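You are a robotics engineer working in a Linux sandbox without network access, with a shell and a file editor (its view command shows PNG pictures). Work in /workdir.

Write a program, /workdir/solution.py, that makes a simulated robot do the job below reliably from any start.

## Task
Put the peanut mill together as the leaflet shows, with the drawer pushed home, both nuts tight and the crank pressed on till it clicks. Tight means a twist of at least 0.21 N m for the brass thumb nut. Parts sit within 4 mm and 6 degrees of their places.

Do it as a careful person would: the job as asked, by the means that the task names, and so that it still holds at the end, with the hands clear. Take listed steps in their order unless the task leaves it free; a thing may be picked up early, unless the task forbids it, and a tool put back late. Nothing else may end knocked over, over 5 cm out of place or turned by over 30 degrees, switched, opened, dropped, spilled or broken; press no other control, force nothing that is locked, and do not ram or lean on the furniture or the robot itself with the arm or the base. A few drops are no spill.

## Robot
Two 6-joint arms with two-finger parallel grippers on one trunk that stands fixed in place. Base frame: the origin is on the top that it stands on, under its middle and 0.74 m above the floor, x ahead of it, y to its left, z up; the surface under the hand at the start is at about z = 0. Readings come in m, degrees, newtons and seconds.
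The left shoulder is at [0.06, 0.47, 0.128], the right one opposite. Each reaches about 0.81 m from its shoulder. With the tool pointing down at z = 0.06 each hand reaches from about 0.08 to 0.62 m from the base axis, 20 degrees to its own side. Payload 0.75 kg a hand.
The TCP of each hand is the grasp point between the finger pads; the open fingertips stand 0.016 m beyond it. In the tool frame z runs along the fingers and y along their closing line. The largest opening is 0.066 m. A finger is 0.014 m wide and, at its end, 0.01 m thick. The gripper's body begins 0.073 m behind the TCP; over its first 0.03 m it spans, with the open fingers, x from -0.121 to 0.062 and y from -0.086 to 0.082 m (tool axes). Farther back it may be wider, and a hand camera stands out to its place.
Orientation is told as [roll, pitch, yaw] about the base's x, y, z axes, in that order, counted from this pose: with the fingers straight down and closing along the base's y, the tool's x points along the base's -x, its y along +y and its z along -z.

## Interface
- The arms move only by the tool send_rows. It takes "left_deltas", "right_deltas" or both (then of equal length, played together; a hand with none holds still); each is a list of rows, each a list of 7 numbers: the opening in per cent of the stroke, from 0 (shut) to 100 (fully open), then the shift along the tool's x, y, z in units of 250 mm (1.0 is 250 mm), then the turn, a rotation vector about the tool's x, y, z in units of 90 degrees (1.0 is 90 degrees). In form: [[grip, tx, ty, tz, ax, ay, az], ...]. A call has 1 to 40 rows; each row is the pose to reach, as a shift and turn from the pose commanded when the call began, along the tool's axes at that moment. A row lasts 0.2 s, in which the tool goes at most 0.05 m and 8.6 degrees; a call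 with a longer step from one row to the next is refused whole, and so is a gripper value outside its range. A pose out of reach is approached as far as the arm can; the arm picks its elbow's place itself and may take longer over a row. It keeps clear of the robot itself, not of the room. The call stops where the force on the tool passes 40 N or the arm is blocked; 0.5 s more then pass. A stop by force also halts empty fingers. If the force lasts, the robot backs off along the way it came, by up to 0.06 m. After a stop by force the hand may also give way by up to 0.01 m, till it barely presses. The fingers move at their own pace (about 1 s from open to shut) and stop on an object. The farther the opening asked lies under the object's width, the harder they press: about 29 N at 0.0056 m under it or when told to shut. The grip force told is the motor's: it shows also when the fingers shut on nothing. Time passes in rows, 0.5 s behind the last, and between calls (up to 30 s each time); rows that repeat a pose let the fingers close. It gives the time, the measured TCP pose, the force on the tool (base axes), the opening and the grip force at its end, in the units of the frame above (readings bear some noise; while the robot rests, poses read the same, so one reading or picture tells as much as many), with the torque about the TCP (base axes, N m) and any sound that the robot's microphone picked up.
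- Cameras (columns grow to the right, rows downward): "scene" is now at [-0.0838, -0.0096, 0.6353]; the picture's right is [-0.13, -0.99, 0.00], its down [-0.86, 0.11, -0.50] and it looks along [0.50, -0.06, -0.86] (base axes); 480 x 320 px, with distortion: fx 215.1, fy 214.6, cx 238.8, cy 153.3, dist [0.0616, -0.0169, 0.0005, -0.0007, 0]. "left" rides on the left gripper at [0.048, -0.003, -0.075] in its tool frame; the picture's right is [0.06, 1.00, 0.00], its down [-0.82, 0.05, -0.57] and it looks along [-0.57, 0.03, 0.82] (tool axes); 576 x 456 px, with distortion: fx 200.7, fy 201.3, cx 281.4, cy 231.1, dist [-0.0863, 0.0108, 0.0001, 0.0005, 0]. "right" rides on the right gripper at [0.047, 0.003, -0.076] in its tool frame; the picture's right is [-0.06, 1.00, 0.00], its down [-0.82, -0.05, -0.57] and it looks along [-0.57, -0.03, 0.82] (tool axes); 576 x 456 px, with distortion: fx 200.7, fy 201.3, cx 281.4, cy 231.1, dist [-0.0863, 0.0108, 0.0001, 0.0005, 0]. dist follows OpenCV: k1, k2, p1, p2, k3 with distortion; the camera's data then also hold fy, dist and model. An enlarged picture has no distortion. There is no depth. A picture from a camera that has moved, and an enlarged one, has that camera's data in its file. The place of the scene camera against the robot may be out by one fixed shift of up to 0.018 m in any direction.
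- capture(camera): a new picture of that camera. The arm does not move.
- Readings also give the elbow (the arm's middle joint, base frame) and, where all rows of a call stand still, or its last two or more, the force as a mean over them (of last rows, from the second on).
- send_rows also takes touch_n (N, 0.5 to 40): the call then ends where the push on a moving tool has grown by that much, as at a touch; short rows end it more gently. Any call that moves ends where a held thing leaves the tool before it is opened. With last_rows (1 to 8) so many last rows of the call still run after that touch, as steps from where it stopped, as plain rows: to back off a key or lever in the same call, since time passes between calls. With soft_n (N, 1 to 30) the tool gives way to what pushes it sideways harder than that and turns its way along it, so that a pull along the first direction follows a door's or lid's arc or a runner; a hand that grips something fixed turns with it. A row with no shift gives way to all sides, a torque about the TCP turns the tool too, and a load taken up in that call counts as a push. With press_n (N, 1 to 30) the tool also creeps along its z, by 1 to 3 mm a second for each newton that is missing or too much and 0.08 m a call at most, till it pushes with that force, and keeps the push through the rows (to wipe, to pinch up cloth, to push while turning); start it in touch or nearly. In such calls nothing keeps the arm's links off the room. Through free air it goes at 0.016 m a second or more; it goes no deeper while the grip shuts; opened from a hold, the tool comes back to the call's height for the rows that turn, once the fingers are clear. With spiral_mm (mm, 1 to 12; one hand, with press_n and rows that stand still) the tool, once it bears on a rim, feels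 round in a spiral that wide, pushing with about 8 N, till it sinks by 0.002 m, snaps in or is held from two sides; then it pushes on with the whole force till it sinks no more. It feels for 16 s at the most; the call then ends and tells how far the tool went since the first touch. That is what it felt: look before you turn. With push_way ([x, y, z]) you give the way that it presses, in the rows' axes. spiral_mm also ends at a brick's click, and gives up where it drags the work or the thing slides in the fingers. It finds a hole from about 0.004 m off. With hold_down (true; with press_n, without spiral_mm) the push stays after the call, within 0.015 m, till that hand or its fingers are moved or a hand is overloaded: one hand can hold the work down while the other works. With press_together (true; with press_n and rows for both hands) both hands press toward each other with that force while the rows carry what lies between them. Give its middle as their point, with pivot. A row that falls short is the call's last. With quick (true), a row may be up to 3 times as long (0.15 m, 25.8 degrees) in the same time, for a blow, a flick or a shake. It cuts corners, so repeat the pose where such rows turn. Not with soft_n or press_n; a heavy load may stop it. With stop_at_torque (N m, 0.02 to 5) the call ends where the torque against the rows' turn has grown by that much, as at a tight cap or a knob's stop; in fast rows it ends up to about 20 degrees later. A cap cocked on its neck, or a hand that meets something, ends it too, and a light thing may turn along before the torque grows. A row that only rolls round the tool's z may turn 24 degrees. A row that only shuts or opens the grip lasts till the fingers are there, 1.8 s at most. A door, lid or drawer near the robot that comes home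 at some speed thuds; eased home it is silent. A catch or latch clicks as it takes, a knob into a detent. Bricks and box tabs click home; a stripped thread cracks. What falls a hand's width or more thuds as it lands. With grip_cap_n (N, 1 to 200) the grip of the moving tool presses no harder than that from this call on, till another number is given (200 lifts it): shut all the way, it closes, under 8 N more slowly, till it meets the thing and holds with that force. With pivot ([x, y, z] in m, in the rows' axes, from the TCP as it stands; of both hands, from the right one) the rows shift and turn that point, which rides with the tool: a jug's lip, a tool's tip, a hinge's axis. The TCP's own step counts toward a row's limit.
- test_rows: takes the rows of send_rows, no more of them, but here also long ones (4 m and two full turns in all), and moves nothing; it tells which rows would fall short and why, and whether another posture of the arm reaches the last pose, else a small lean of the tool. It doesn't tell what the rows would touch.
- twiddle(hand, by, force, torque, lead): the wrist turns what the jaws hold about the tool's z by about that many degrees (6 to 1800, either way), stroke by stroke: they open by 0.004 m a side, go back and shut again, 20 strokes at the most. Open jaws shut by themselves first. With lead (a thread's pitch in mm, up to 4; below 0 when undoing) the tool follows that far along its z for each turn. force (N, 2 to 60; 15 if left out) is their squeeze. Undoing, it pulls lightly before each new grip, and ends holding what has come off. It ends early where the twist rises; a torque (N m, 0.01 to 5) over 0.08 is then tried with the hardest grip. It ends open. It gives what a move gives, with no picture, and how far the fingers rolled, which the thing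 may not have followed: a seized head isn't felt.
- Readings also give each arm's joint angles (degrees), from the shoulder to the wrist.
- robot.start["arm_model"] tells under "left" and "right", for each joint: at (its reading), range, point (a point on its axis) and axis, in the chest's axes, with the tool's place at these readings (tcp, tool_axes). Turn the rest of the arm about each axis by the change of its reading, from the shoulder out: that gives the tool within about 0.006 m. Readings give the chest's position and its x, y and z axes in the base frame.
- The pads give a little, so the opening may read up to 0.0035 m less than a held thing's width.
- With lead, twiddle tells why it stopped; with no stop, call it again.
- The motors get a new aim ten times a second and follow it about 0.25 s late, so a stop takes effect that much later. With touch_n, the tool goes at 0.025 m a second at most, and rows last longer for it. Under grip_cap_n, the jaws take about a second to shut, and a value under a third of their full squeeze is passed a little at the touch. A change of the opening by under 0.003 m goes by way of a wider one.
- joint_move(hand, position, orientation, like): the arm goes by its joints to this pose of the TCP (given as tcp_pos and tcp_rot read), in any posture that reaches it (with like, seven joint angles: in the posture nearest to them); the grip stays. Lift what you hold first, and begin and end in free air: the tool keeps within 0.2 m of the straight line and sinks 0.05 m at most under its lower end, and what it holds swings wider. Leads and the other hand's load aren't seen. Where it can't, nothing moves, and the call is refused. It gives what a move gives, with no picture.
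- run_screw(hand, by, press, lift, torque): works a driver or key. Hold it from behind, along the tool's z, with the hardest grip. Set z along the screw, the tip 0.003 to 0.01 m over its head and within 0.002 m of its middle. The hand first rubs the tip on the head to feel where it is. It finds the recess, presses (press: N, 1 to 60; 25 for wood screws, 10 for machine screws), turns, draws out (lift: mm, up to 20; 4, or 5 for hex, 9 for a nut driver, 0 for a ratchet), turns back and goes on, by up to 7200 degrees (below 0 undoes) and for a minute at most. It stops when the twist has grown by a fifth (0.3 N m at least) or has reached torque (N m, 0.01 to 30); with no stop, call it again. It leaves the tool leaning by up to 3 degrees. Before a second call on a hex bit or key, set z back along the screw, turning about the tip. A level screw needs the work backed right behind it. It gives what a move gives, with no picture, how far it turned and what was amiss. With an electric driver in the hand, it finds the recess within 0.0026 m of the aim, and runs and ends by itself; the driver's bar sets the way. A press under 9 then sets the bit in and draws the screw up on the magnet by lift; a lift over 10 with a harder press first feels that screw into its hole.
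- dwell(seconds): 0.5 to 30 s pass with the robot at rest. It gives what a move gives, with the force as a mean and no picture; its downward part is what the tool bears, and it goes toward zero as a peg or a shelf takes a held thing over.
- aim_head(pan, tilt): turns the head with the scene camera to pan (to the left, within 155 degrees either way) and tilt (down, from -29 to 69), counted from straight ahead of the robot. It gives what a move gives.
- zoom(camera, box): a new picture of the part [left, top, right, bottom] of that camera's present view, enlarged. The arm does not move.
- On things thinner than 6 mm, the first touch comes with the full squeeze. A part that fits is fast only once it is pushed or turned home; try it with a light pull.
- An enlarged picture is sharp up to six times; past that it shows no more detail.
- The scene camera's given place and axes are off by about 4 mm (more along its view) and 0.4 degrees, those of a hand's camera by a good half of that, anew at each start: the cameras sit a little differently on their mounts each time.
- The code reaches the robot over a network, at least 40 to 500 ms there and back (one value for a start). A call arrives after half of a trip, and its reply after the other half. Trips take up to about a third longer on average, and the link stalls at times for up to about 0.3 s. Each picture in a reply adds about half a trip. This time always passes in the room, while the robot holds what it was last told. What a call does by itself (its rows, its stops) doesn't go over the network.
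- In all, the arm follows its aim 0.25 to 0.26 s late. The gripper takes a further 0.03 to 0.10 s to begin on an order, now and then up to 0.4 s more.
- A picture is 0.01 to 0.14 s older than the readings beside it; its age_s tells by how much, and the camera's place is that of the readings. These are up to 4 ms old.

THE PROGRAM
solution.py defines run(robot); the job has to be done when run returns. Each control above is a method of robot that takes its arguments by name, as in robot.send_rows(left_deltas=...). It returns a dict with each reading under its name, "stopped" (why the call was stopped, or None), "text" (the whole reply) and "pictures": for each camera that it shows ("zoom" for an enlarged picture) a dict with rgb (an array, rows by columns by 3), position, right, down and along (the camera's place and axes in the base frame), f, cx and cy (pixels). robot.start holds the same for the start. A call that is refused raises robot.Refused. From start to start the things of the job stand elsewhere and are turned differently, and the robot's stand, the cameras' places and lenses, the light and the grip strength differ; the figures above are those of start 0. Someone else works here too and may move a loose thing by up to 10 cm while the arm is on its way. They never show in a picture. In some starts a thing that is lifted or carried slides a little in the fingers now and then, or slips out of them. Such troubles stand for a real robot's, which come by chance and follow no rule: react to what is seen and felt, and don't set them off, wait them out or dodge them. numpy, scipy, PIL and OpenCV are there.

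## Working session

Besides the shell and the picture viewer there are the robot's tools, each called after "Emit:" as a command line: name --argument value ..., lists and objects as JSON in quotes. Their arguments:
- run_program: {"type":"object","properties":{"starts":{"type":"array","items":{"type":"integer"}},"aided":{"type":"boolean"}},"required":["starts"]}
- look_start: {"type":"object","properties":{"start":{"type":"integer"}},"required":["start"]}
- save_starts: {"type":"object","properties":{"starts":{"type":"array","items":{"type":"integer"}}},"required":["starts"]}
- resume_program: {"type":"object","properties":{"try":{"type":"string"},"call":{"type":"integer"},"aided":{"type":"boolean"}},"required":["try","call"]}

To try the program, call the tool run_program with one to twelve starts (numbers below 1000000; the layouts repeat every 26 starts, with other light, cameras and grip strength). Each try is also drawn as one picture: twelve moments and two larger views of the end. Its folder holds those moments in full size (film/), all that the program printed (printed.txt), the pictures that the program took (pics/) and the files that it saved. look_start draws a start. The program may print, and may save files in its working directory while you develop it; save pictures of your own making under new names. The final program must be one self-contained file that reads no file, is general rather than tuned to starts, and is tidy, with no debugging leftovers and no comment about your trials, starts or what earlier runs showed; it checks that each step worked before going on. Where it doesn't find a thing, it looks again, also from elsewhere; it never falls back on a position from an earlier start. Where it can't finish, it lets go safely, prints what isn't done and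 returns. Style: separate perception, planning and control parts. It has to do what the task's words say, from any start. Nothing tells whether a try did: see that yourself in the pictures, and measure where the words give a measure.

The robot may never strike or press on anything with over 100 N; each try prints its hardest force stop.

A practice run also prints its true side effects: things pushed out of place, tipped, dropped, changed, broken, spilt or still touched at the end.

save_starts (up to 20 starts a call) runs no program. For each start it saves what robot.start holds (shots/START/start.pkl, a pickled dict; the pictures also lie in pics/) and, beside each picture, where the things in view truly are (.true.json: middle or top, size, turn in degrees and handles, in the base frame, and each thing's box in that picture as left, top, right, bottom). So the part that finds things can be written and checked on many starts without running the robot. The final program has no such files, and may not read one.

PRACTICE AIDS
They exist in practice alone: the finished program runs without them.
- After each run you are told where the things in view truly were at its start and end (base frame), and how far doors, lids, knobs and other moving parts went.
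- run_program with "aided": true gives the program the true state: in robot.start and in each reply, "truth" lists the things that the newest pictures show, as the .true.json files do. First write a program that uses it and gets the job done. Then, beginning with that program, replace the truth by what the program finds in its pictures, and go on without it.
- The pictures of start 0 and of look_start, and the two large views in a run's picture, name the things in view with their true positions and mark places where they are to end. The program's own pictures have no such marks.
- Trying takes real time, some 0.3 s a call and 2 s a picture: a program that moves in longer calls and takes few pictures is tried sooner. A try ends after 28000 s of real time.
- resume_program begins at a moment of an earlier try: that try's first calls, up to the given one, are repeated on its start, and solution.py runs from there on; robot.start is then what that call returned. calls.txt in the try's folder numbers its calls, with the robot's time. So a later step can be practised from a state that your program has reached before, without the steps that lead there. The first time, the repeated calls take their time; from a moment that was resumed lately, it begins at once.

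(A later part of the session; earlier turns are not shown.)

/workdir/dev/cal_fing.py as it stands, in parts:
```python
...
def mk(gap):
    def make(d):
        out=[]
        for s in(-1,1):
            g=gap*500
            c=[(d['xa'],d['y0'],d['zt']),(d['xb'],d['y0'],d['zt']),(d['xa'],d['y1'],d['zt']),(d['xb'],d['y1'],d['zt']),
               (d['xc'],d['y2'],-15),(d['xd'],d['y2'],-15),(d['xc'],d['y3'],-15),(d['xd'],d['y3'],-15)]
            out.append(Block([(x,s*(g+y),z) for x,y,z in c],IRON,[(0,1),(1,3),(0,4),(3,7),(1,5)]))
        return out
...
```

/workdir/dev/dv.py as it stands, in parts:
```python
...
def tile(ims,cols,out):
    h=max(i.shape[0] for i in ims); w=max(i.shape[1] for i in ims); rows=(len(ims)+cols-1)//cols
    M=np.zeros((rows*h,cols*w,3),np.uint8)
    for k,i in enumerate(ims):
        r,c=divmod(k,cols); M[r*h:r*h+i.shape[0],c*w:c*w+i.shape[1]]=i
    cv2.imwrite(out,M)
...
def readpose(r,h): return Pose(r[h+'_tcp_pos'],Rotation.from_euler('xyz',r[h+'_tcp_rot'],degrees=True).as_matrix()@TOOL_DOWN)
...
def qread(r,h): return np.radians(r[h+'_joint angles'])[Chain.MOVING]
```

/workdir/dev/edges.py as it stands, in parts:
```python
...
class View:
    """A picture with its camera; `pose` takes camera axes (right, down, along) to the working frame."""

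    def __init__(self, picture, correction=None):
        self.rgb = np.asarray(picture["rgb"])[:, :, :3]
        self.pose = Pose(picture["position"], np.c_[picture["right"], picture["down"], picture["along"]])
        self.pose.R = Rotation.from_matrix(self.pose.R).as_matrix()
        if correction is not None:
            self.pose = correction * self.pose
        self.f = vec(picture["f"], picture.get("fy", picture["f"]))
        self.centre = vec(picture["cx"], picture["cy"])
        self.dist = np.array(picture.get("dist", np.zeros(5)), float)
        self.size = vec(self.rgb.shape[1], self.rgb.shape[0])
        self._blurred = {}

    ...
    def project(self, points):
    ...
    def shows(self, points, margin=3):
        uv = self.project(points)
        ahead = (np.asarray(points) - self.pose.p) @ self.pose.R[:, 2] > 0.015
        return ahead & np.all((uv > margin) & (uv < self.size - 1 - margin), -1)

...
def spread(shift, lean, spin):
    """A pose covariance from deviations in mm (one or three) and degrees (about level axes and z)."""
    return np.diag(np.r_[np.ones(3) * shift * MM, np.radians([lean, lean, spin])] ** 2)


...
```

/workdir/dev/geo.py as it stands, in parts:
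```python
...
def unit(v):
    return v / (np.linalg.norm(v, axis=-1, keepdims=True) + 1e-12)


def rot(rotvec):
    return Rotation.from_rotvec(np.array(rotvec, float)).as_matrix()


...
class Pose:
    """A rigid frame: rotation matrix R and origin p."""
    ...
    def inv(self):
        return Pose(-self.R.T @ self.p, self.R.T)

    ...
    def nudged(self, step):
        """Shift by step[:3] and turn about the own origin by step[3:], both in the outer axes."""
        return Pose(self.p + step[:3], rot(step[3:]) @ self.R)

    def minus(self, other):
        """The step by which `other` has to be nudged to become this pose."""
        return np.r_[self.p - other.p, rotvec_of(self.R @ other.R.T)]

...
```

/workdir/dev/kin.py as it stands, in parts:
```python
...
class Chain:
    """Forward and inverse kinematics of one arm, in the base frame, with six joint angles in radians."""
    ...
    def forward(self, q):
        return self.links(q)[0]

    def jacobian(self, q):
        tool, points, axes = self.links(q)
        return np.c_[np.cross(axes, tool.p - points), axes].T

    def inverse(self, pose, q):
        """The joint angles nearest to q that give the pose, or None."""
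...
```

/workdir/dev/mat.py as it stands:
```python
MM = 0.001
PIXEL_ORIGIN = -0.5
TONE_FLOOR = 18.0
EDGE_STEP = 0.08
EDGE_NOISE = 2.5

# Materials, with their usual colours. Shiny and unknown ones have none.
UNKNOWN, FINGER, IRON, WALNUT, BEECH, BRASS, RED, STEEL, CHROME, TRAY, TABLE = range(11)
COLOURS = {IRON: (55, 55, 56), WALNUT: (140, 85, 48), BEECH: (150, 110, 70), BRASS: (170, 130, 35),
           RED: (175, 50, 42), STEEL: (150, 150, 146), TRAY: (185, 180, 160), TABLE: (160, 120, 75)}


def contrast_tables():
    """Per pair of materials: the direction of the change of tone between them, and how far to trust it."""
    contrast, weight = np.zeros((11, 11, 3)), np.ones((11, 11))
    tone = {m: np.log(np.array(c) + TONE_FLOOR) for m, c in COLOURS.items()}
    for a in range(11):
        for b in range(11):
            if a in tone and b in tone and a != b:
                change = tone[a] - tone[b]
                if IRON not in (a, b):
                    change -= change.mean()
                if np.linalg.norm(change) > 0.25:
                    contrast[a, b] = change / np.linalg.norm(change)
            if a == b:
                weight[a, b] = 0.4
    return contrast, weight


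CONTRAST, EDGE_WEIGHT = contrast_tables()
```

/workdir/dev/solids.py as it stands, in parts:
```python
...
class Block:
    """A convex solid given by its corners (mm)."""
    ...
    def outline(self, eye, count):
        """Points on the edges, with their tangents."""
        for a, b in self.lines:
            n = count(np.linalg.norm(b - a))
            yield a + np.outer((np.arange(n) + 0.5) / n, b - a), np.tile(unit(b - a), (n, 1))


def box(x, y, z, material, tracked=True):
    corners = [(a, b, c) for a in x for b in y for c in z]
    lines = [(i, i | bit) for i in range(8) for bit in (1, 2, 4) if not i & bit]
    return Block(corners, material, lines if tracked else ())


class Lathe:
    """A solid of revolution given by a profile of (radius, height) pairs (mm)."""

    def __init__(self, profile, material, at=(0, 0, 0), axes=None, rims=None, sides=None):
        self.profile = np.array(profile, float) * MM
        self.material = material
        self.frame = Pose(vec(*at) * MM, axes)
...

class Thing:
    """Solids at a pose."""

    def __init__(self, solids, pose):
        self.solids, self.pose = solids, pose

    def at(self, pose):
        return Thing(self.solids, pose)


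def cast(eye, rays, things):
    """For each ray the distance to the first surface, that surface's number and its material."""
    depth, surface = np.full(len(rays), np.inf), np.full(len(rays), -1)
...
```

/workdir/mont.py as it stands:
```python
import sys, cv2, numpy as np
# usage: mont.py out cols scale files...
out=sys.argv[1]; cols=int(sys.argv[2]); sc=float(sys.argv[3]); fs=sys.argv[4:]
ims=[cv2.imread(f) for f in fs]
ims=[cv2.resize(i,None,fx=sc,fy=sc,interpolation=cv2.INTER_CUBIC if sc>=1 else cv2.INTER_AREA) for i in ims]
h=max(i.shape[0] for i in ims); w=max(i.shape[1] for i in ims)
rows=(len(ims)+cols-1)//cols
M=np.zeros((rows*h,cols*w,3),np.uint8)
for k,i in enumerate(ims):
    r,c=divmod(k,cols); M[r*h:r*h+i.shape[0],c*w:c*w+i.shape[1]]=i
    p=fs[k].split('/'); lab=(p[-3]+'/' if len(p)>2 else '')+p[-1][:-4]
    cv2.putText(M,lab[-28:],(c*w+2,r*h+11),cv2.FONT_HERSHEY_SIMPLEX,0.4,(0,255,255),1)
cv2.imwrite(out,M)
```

View /tmp/m1.png

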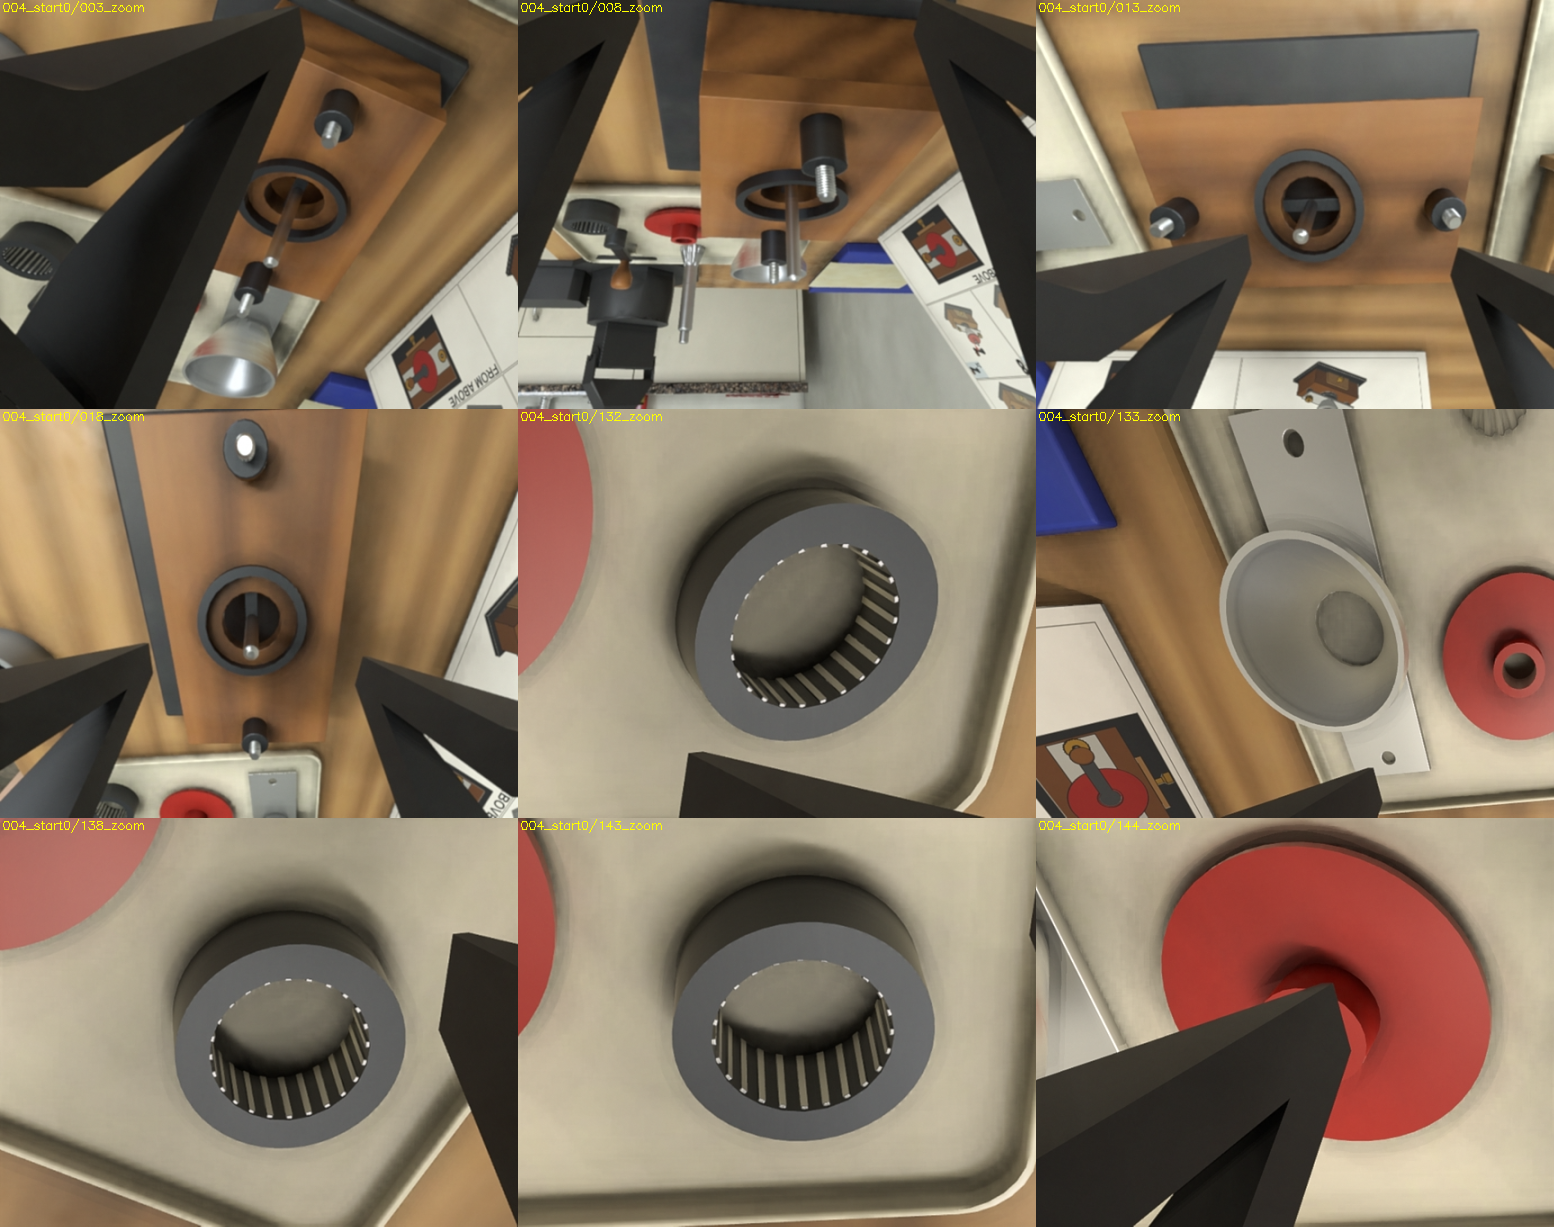

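```bash
cd /workdir; ls runs/005_start0/pics | grep png | tr '\n' ' '; cd dev; python3 cal_fing.py | awk '{print}' | head -30; cd ..; f=(runs/005_start0/pics/*.png); python3 mont.py /tmp/m1.png 3 0.8 ${f[3]} ${f[5]} ${f[7]} ${f[9]} ${f[10]} ${f[16]}
```

```text
000_left.png 000_right.png 000_scene.png 004_zoom.png 005_zoom.png 008_zoom.png 009_zoom.png 011_zoom.png 012_zoom.png 016_left.png 017_zoom.png 018_zoom.png 020_left.png 021_zoom.png 022_zoom.png 025_left.png 026_zoom.png 027_zoom.png 031_left.png 032_zoom.png Traceback (most recent call last):
  File "/workdir/dev/cal_fing.py", line 17, in <module>
    st=pickle.load(open(f'shots/{s}/start.pkl','rb'))
                   ~~~~^^^^^^^^^^^^^^^^^^^^^^^^^^^^^
FileNotFoundError: [Errno 2] No such file or directory: 'shots/0/start.pkl'
```

View /tmp/m1.png

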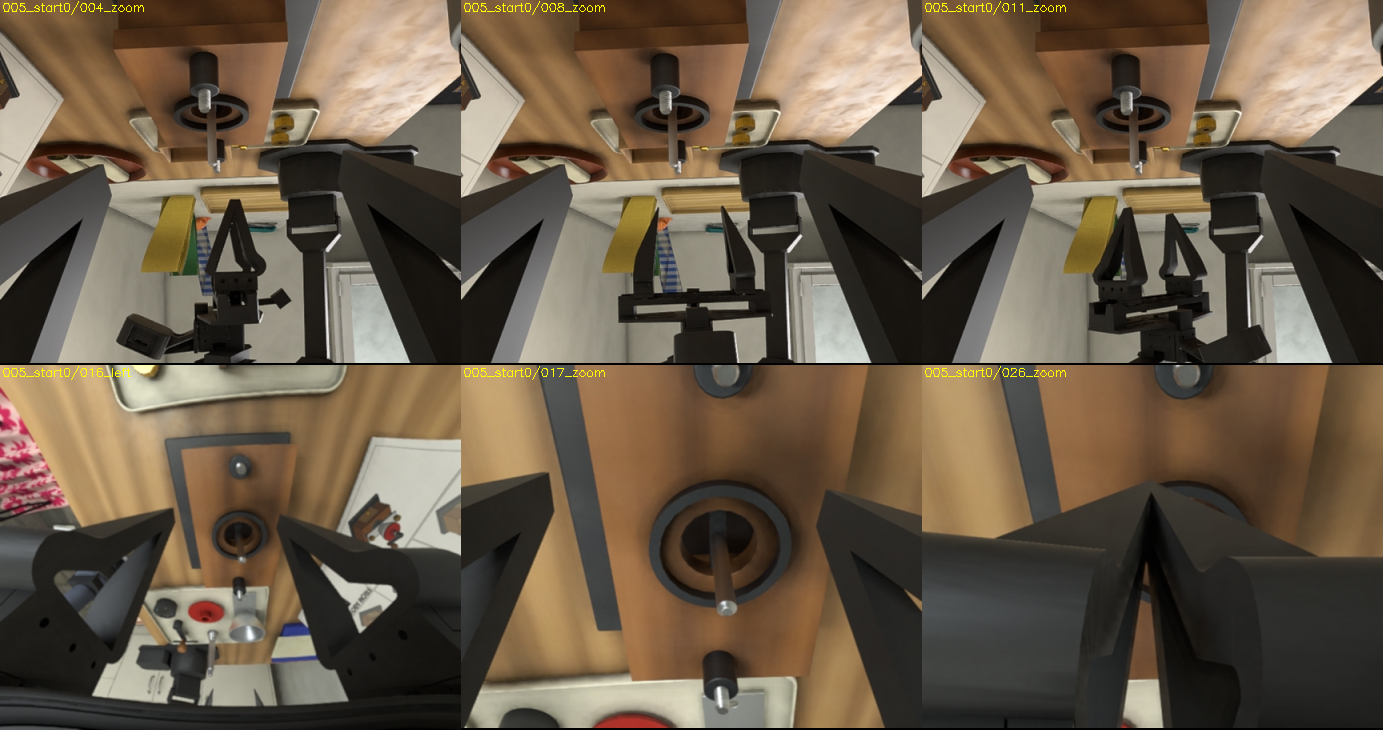

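```bash
cd /workdir; sed -i 's/\[(0,1),(1,3),(0,4),(3,7),(1,5)\]/[(0,1),(0,4),(3,7)]/; s/^dims=dict.*/dims=dict(xa=-2,xb=8.4,y0=0.2,y1=1.0,zt=16.8,xc=-16,xd=17.5,y2=4.7,y3=17)/' dev/cal_fing.py; python3 dev/cal_fing.py | head -28
```

```text
0.8176659264742167 xa=-1.75(0.38), xb=7.86(0.41), y0=0.29(0.07), y1=3.60(0.64), zt=16.78(0.44), xc=-11.08(0.45), xd=14.76(0.41), y2=2.33(0.12), y3=15.45(0.61)
0 left [2.91 0.12 3.46] [ 48.75  -2.49 -74.88] 200.7
0 right [-2.16  0.19  2.62] [ 47.41   3.05 -75.78] 200.7
1 left [-0.19 -2.32 -1.63] [ 46.57  -3.49 -75.7 ] 200.7
1 right [-0.28 -0.99  0.43] [ 47.14   2.38 -75.79] 200.7
2 left [0.64 1.42 1.1 ] [ 46.54  -2.76 -75.83] 200.7
2 right [-3.09  0.78  0.52] [ 46.83   2.54 -75.82] 200.7
3 left [-0.35 -1.65  1.97] [ 47.29  -3.95 -75.63] 200.7
3 right [3.39 0.84 0.1 ] [ 47.3    2.37 -75.9 ] 200.7
4 left [ 0.17 -1.56 -2.02] [ 46.57  -2.07 -75.77] 200.7
4 right [ 0.5  -0.58 -6.13] [ 46.59   2.85 -76.02] 200.7
5 left [ 0.35 -0.06 -3.34] [ 47.7   -2.47 -75.78] 200.7
5 right [ 1.69 -0.18  1.33] [ 46.96   2.99 -75.89] 200.7
6 left [-0.95  0.16 -1.47] [ 47.21  -1.87 -75.68] 200.7
6 right [-0.54  0.77  2.02] [ 47.14   3.45 -75.71] 200.7
7 left [ 3.35 -0.28 -0.68] [ 47.39  -3.64 -75.82] 200.7
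7 right [-1.23 -1.15  3.1 ] [ 47.28   2.77 -75.8 ] 200.7
8 left [ 0.71  1.14 -0.81] [ 46.17  -1.71 -75.97] 200.7
8 right [2.83 0.76 0.73] [ 46.85   3.02 -75.6 ] 200.7
9 left [-3.12 -0.93 -0.58] [ 47.24  -3.62 -75.67] 200.7
9 right [-0.23 -1.08 -2.17] [ 47.41   2.35 -75.87] 200.7
10 left [ 0.22  0.24 -2.93] [ 45.93  -2.53 -75.64] 200.7
10 right [-0.19  1.04 -1.89] [ 46.45   2.59 -75.59] 200.7
11 left [0.63 2.77 2.32] [ 47.47  -3.29 -75.58] 200.7
11 right [-0.12  0.02  0.64] [ 47.29   2.46 -75.7 ] 200.7
12 left [-1.25 -0.79 -1.87] [ 46.3   -2.26 -75.8 ] 200.7
12 right [-1.82 -1.62  2.41] [ 46.52   3.2  -75.99] 200.7
```

View /tmp/a.png

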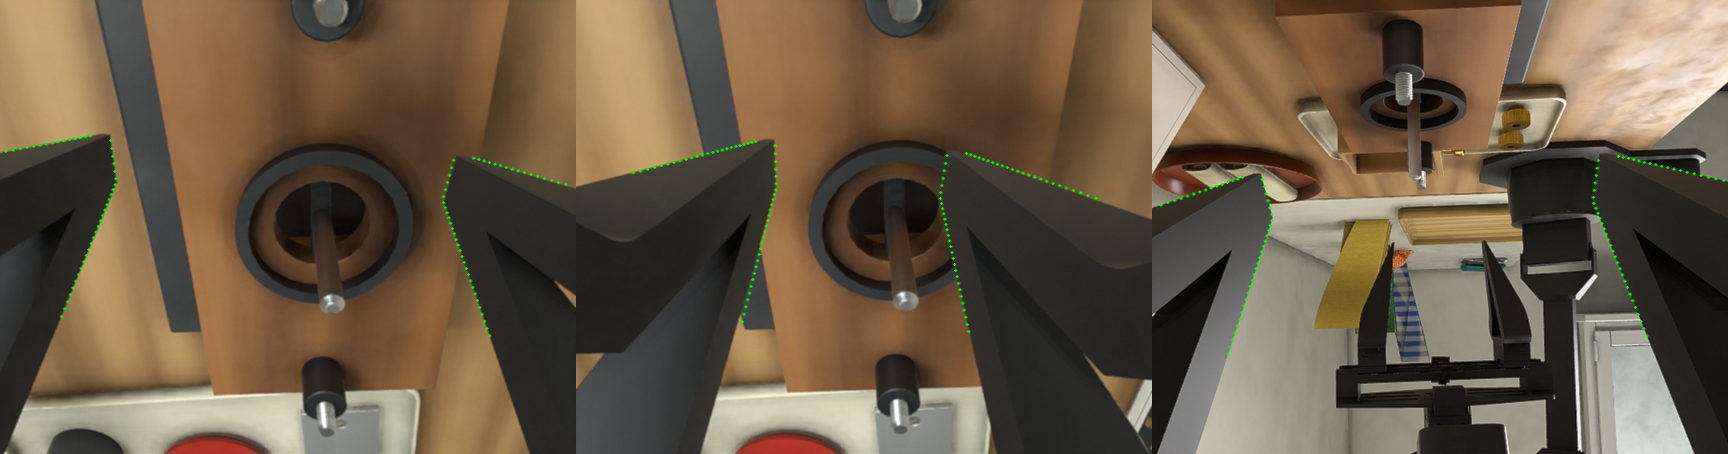

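```bash
cd /workdir; cat > /tmp/t.py <<'E'
exec(open('/workdir/dev/dv.py').read())
st=pickle.load(open('shots/0/start.pkl','rb'))
L=pickle.load(open('runs/004_start0/log.pkl','rb'))
import matplotlib; 
E
python3 -c "import matplotlib" ; cat > /tmp/t.py <<'E'
exec(open('/workdir/dev/dv.py').read())
st=pickle.load(open('shots/0/start.pkl','rb'))
L=pickle.load(open('runs/004_start0/log.pkl','rb'))
for h in('left','right'):
    ch=Chain(st,h); C=readpose(st,h); C=Pose(C.p,C.R); qc=qread(st,h); qp=qread(st,h); E=[];T=[];D=[]
    for i,(name,k,r,pics,last) in enumerate(L):
        if name!='send_rows' or h+'_deltas' not in k: continue
        row=np.array(k[h+'_deltas'][-1]); C=C*Pose(row[1:4]*.25,rot(row[4:]*np.pi/2))
        q=ch.inverse(readpose(r,h),qread(r,h)); qc=ch.inverse(C,q)
        if qc is None: continue
        tau=ch.jacobian(q).T@np.r_[r[h+'_force'],r[h+'_wrist_torque']]
        if 33<i<62: print(i,'dq',np.degrees(q-qp),'e',np.degrees(qc-q),'tau',tau)
        if 33<i<110: E.append(np.degrees(qc-q));T.append(tau);D.append(q-qp)
        qp=q
    E=np.array(E);T=np.array(T)
    if len(E)>5:
      for j in range(6):
        A=np.c_[E[:,j],np.ones(len(E))]; c=np.linalg.lstsq(A,T[:,j],rcond=None)[0]; print(h,j,'Nm/deg',c,'res',np.std(T[:,j]-A@c).round(3),'range e',E[:,j].min().round(2),E[:,j].max().round(2))
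E
python3 /tmp/t.py
```

```text
34 dq [-0.08  0.05 -0.11  0.03  0.15 -0.08] e [-0.62  0.01 -1.07  0.91  0.2  -0.64] tau [-0.12  0.62  2.19 -0.05  1.4   0.09]
35 dq [-0.1   0.26 -0.4   0.    0.14 -0.1 ] e [-0.64 -0.16 -0.8   0.91  0.1  -0.66] tau [0.11 0.72 2.17 0.04 1.32 0.06]
36 dq [-0.02  0.04 -0.07 -0.    0.04 -0.02] e [-0.74 -0.1  -0.86  0.92  0.11 -0.76] tau [0.21 0.91 2.15 0.1  1.21 0.03]
37 dq [-0.01  0.03 -0.06  0.    0.03 -0.01] e [-0.62 -0.22 -0.67  0.91  0.04 -0.64] tau [-0.04  0.03  1.54 -0.03  1.17  0.04]
38 dq [ 0.    0.   -0.02  0.    0.02  0.  ] e [-0.5  -0.31 -0.52  0.91 -0.03 -0.52] tau [-0.09  0.34  1.06 -0.07  0.62  0.03]
39 dq [-0.01  0.01 -0.03 -0.    0.02 -0.01] e [-0.37 -0.41 -0.35  0.91 -0.1  -0.39] tau [0.29 0.23 0.41 0.11 0.17 0.03]
40 dq [-0.03  0.05 -0.03  0.06 -0.14 -0.03] e [-0.22 -0.55 -0.19  0.85  0.01 -0.25] tau [-0.01 -0.35 -0.75 -0.07 -0.36 -0.04]
41 dq [-0.   -0.    0.02 -0.   -0.02 -0.  ] e [-0.1  -0.64 -0.08  0.85 -0.02 -0.13] tau [-0.53 -0.45 -0.81 -0.26 -0.36 -0.02]
42 dq [ 0.03 -0.03  0.07 -0.03 -0.13  0.03] e [-0.01 -0.7  -0.02  0.88  0.07 -0.04] tau [-0.01 -0.64 -1.42 -0.07 -0.77 -0.1 ]
43 dq [ 0.05 -0.    0.1   0.03 -0.    0.15] e [ 0.06 -0.78  0.01  0.84  0.03 -0.07] tau [-0.33 -0.36 -1.34 -0.15 -0.84 -0.02]
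44 dq [ 0.17 -0.06  0.3  -0.06 -0.11  0.17] e [ 0.01 -0.81 -0.16  0.9   0.1  -0.12] tau [-0.38 -0.65 -1.83 -0.22 -1.06 -0.08]
45 dq [ 0.02  0.04 -0.04  0.04  0.09  0.02] e [ 0.11 -0.94  0.01  0.86 -0.04 -0.02] tau [-0.19 -0.62 -1.61 -0.12 -0.9  -0.04]
46 dq [ 0.12 -0.06  0.27  0.04 -0.12  0.12] e [ 0.1  -0.97 -0.13  0.83  0.05 -0.02] tau [-0.4  -0.03 -1.66 -0.22 -1.27 -0.07]
47 dq [ 0.01 -0.01  0.01  0.   -0.    0.01] e [-0.03 -0.88 -0.27  0.83  0.09 -0.15] tau [ 0.03  0.07 -1.14  0.01 -0.93 -0.04]
48 dq [ 0.01 -0.03  0.04  0.   -0.01  0.01] e [-0.15 -0.76 -0.44  0.83  0.15 -0.28] tau [-0.22 -0.4  -0.94 -0.11 -0.52 -0.01]
49 dq [0. 0. 0. 0. 0. 0.] e [-0.27 -0.67 -0.57  0.83  0.19 -0.4 ] tau [ 0.15  0.13 -0.23  0.02 -0.26  0.  ]
50 dq [0. 0. 0. 0. 0. 0.] e [-0.39 -0.59 -0.7   0.83  0.23 -0.51] tau [ 0.01  0.32 -0.35  0.04 -0.44  0.06]
51 dq [ 0.   -0.   -0.02 -0.    0.02  0.  ] e [-0.44 -0.78 -0.39  0.84  0.12 -0.57] tau [ 0.16 -0.16 -1.07  0.06 -0.74  0.04]
52 dq [-0.01 -0.02  0.05 -0.   -0.03 -0.01] e [-0.49 -0.95 -0.16  0.84  0.06 -0.62] tau [-0.24 -0.23 -1.11 -0.06 -0.75  0.09]
53 dq [-0.06 -0.    0.   -0.   -0.   -0.16] e [-0.49 -1.14  0.12  0.84 -0.03 -0.52] tau [ 0.16 -0.47 -1.84  0.1  -1.18  0.06]
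54 dq [ 0.   -0.    0.39  0.01 -0.07 -0.  ] e [-0.55 -1.33  0.02  0.83 -0.06 -0.58] tau [ 0.29  0.17 -1.97  0.19 -1.62  0.08]
55 dq [-0.04 -0.18  0.38 -0.   -0.2  -0.14] e [-0.57 -1.34 -0.08  0.83  0.05 -0.5 ] tau [ 0.06 -0.18 -2.19  0.08 -1.6   0.06]
56 dq [-0.02 -0.38  0.46 -0.   -0.08 -0.02] e [-0.6  -1.15 -0.25  0.83  0.04 -0.53] tau [-0.21 -0.39 -2.28 -0.02 -1.53  0.04]
57 dq [-0.01 -0.02  0.03 -0.   -0.01 -0.01] e [-0.54 -0.95 -0.56  0.83  0.14 -0.47] tau [ 0.35  0.13 -0.8   0.22 -0.67  0.07]
58 dq [-0.02 -0.01 -0.   -0.    0.01 -0.02] e [-0.47 -0.74 -0.84  0.83  0.22 -0.4 ] tau [0.06 0.68 0.58 0.06 0.07 0.03]
59 dq [ 0.04  0.01 -0.03 -0.09  0.06  0.04] e [-0.45 -0.56 -1.1   0.92  0.25 -0.38] tau [-0.14  1.17  1.17 -0.05  0.2   0.01]
60 dq [-0.02 -0.03 -0.05  0.06 -0.05 -0.02] e [-0.37 -0.34 -1.33  0.86  0.39 -0.3 ] tau [-0.03  0.58  1.46  0.01  0.85  0.01]
61 dq [-0.04  0.02 -0.45  0.02  0.21 -0.04] e [-0.27 -0.16 -1.17  0.84  0.28 -0.2 ] tau [-0.22  0.82  1.99 -0.05  1.12 -0.01]
left 0 Nm/deg [-0.32 -0.12] res 0.187 range e -0.74 0.47
left 1 Nm/deg [0.64 0.48] res 0.497 range e -1.34 0.36
left 2 Nm/deg [-2.8  -1.32] res 0.677 range e -1.38 0.38
left 3 Nm/deg [-0.02  0.02] res 0.102 range e 0.25 0.97
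left 4 Nm/deg [ 2.4  -0.24] res 0.767 range e -0.28 0.39
left 5 Nm/deg [-0.14 -0.04] res 0.029 range e -0.81 0.34Traceback (most recent call last):
  File "<string>", line 1, in <module>
    import matplotlib
ModuleNotFoundError: No module named 'matplotlib'
```

```bash
cd /workdir/dev; cat > head.py <<'E'
"""Put the peanut mill together as its leaflet shows.

Perception fits the outlines of the parts to the pictures and keeps one Kalman filter over the parts,
the cameras and the arms' errors. Planning picks grasps and paths that are in reach and clear of
everything else. Control moves the soft joints with their friction allowed for. The job checks every
step by sight or feel and repeats it where it has not worked.
"""
from dataclasses import dataclass

import cv2
import numpy as np
from scipy.spatial import ConvexHull
from scipy.spatial.transform import Rotation

HANDS = ("left", "right")


class Trouble(Exception):
    """A step did not work."""
E
python3 - <<'E'
import re
s=open('solids.py').read()
s=s.replace('''            yield a + np.outer((np.arange(n) + 0.5) / n, b - a), np.tile(unit(b - a), (n, 1))


def box(''','''            yield a + np.outer((np.arange(n) + 0.5) / n, b - a), np.tile(unit(b - a), (n, 1))

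    def cloud(self, spacing):
        """Points on the faces of the solid's bounding box."""
        low, high = self.corners.min(0), self.corners.max(0)
        ticks = [np.linspace(a, b, int((b - a) / spacing) + 2) for a, b in zip(low, high)]
        grid = np.stack(np.meshgrid(*ticks), -1).reshape(-1, 3)
        return grid[np.any((grid == low) | (grid == high), 1)]

    def distance(self, points):
        """A lower bound of each point's distance from the solid, negative inside it."""
        return (points @ self.planes[:, :3].T + self.planes[:, 3]).max(1)


def box(''')
s=s.replace('''

class Thing:''','''
    def cloud(self, spacing):
        circles = []
        for a, b in zip(self.profile[:-1], self.profile[1:]):
            for r, z in np.linspace(a, b, int(np.linalg.norm(b - a) / spacing) + 2):
                angle = np.linspace(0, 2 * np.pi, int(2 * np.pi * r / spacing) + 4, endpoint=False)
                circles.append(np.c_[r * np.cos(angle), r * np.sin(angle), np.full(len(angle), z)])
        return self.frame(np.concatenate(circles))


class Thing:''')
s=s.replace('''        return Thing(self.solids, pose)
''','''        return Thing(self.solids, pose)

    def cloud(self, spacing):
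        return self.pose(np.concatenate([solid.cloud(spacing) for solid in self.solids]))
''')
open('solids.py','w').write(s)
s=open('shapes.py').read()
s+='''

def fingertips(gap):
    """The outlines of a hand's fingers as its own camera sees them, in the tool's frame."""
    corners = [(-1.75, 0.3, 16.8), (7.9, 0.3, 16.8), (-1.75, 3.6, 16.8), (7.9, 3.6, 16.8),
               (-11.1, 2.3, -15), (14.8, 2.3, -15), (-11.1, 15.5, -15), (14.8, 15.5, -15)]
    return [Block([(x, side * (gap / MM / 2 + y), z) for x, y, z in corners], IRON, [(0, 1), (0, 4), (3, 7)])
            for side in (-1, 1)]


def gripper(gap):
    """The room that a hand takes up, in the tool's frame; the two fingers come first."""
    slices = [((-3, 9), (-0.3, 4.6), 17.5), ((-13, 16.5), (1.3, 17), -15), ((-28, 28), (4, 30), -48),
              ((-21, 21), (6, 30), -70)]
    fingers = [Block([(x, side * (gap / MM / 2 + y), z) for xs, ys, z in slices for x in xs for y in ys], FINGER)
               for side in (-1, 1)]
    return fingers + HAND_BODY


HAND_BODY = [box((-21, 21), (-86, 86), (-100, -70), FINGER), box((21, 58), (-22, 22), (-105, -66), FINGER),
             box((-45, -21), (-25, 25), (-130, -80), FINGER), box((-121, -45), (-28, 28), (-135, -86), FINGER),
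             box((-35, 35), (-35, 35), (-220, -100), FINGER)]

# The robot's fixed parts: the camera's pole at the origin and the foot of an arm under its shoulder.
POLE = [Lathe([(48, 0), (48, 38), (35, 40), (35, 72), (22, 75), (22, 200)], FINGER)]
ARM_FOOT = [Lathe([(115, 0), (115, 15), (70, 20), (70, 85), (55, 90), (55, 170)], FINGER)]
'''
open('shapes.py','w').write(s)
s=open('edges.py').read()
s=s.replace('''    def __init__(self, picture, correction=None):
        self.rgb = np.asarray(picture["rgb"])[:, :, :3]
        self.pose = Pose(picture["position"], np.c_[picture["right"], picture["down"], picture["along"]])
        self.pose.R = Rotation.from_matrix(self.pose.R).as_matrix()
        if correction is not None:
            self.pose = correction * self.pose
''','''    def __init__(self, picture, camera=None):
        self.rgb = np.asarray(picture["rgb"])[:, :, :3]
        self.camera = camera
        axes = np.c_[picture["right"], picture["down"], picture["along"]]
        self.pose = Pose(picture["position"], Rotation.from_matrix(axes).as_matrix())
''')
open('edges.py','w').write(s)
E
cat > belief.py <<'E'
# ----------------------------------------------------------------------------
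# Perception: what is known of the parts, the cameras and the arms
# ----------------------------------------------------------------------------
JOINT_OFFSETS = np.radians([0.7, 0.7, 0.8, 2.0, 1.5, 4.0])
JOINT_PLAY = np.radians(0.2)
MODEL_ERROR = spread(0.15, 0.12, 0.12)


class Belief:
    """A Kalman filter in which every entry has six numbers.

    Parts and cameras are nudges of a pose in their parent's frame (the base, a hand or the mill).
    Each arm has the lasting offsets of its joints, and their play, which changes as they move.
    """

    def __init__(self, chains, angles):
        self.chains, self.angles = chains, dict(angles)
        self.slots, self.nominal, self.parent = {}, {}, {}
        self.x, self.P = np.zeros(0), np.zeros((0, 0))
        for hand in HANDS:
            self._restart(hand + " offsets", np.diag(JOINT_OFFSETS ** 2))
            self._restart(hand + " play", np.eye(6) * JOINT_PLAY ** 2)

    def _restart(self, name, covariance):
        if name not in self.slots:
            self.slots[name] = slice(len(self.x), len(self.x) + 6)
            self.x, self.P = np.pad(self.x, (0, 6)), np.pad(self.P, (0, 6))
        slot = self.slots[name]
        self.x[slot] = self.P[slot, :] = self.P[:, slot] = 0
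        self.P[slot, slot] = covariance

    def put(self, name, pose, covariance, parent=None):
        """Know a thing anew; its pose and covariance are given in the base frame."""
        frame = Pose() if parent is None else self.pose(parent)
        turn = np.kron(np.eye(2), frame.R.T)
        self.nominal[name], self.parent[name] = frame.inv() * pose, parent
        self._restart(name, turn @ covariance @ turn.T)

    def loosen(self, name, covariance):
        """Allow for a thing having moved in its parent's frame."""
        parent = self.parent[name]
        turn = np.eye(6) if parent is None else np.kron(np.eye(2), self.pose(parent).R.T)
        self.P[self.slots[name], self.slots[name]] += turn @ covariance @ turn.T

    def forget(self, name):
        self.nominal.pop(name, None)
        self.parent.pop(name, None)

    def knows(self, name):
        return name in self.nominal

    def read_joints(self, hand, angles):
        kept = np.exp(-np.abs(angles - self.angles[hand]) / 0.15)
        slot = self.slots[hand + " play"]
        self.x[slot] *= kept
        self.P[slot, :] *= kept[:, None]
        self.P[:, slot] *= kept
        self.P[slot, slot] += np.diag(1 - kept ** 2) * JOINT_PLAY ** 2
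        self.angles[hand] = angles

    def joint_error(self, hand, x=None):
        x = self.x if x is None else x
        return x[self.slots[hand + " offsets"]] + x[self.slots[hand + " play"]]

    def pose(self, name, x=None):
        x = self.x if x is None else x
        if name in HANDS:
            return self.chains[name].forward(self.angles[name] + self.joint_error(name, x))
        local = self.nominal[name].nudged(x[self.slots[name]])
        return local if self.parent[name] is None else self.pose(self.parent[name], x) * local

    def _entries(self, name):
        if name in HANDS:
            return {name + " offsets", name + " play"}
        return set() if name is None else {name} | self._entries(self.parent[name])

    def sensitivity(self, name, observer):
        """How the thing seems to be nudged, seen from the observer, for a change of each number."""
        pose, place = self.pose(name), self.pose(observer)
        H = np.zeros((6, len(self.x)))
        for entry in self._entries(name) ^ self._entries(observer):
            for k in range(self.slots[entry].start, self.slots[entry].stop):
                x = self.x.copy()
                x[k] += 1e-5
                H[:, k] = (place * self.pose(observer, x).inv() * self.pose(name, x)).minus(pose) / 1e-5
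        return H

    def doubt(self, name, observer):
        """The covariance of the thing's pose as seen from the observer."""
        H = self.sensitivity(name, observer)
        return H @ self.P @ H.T + MODEL_ERROR

    def absorb(self, name, observer, fit):
        """Take in a fit that was made with doubt(name, observer) as its prior."""
        H = self.sensitivity(name, observer)
        prior = H @ self.P @ H.T + MODEL_ERROR
        gain = self.P @ H.T @ np.linalg.inv(prior)
        self.x = self.x + gain @ fit.pose.minus(self.pose(name))
        self.P = self.P - gain @ (prior - fit.covariance) @ gain.T
        self.P = (self.P + self.P.T) / 2
E
cat > /tmp/survey.py <<'E'
def run(robot):
    import pickle
    v=View(robot.start['pictures']['scene'])
    out=[]
    for ys in((-0.1,0.44),(-0.44,0.1)):
        uv=v.project([(x,y,z) for x in(-0.03,0.35) for y in ys for z in(0,0.06)])
        lo,hi=uv.min(0),uv.max(0); c=(lo+hi)/2; half=v.size/2*np.max((hi-lo)/v.size)
        c=np.clip(c,half,v.size-half)
        r=robot.zoom(camera='scene',box=[float(a) for a in (*(c-half),*(c+half))]); print(r['text'])
        out.append(r['pictures']['zoom'])
    pickle.dump((out,robot.start.get('truth')),open('survey.pkl','wb'))
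E
cat head.py geo.py mat.py solids.py edges.py /tmp/survey.py > ../solution.py
```

```text
(no output)
```

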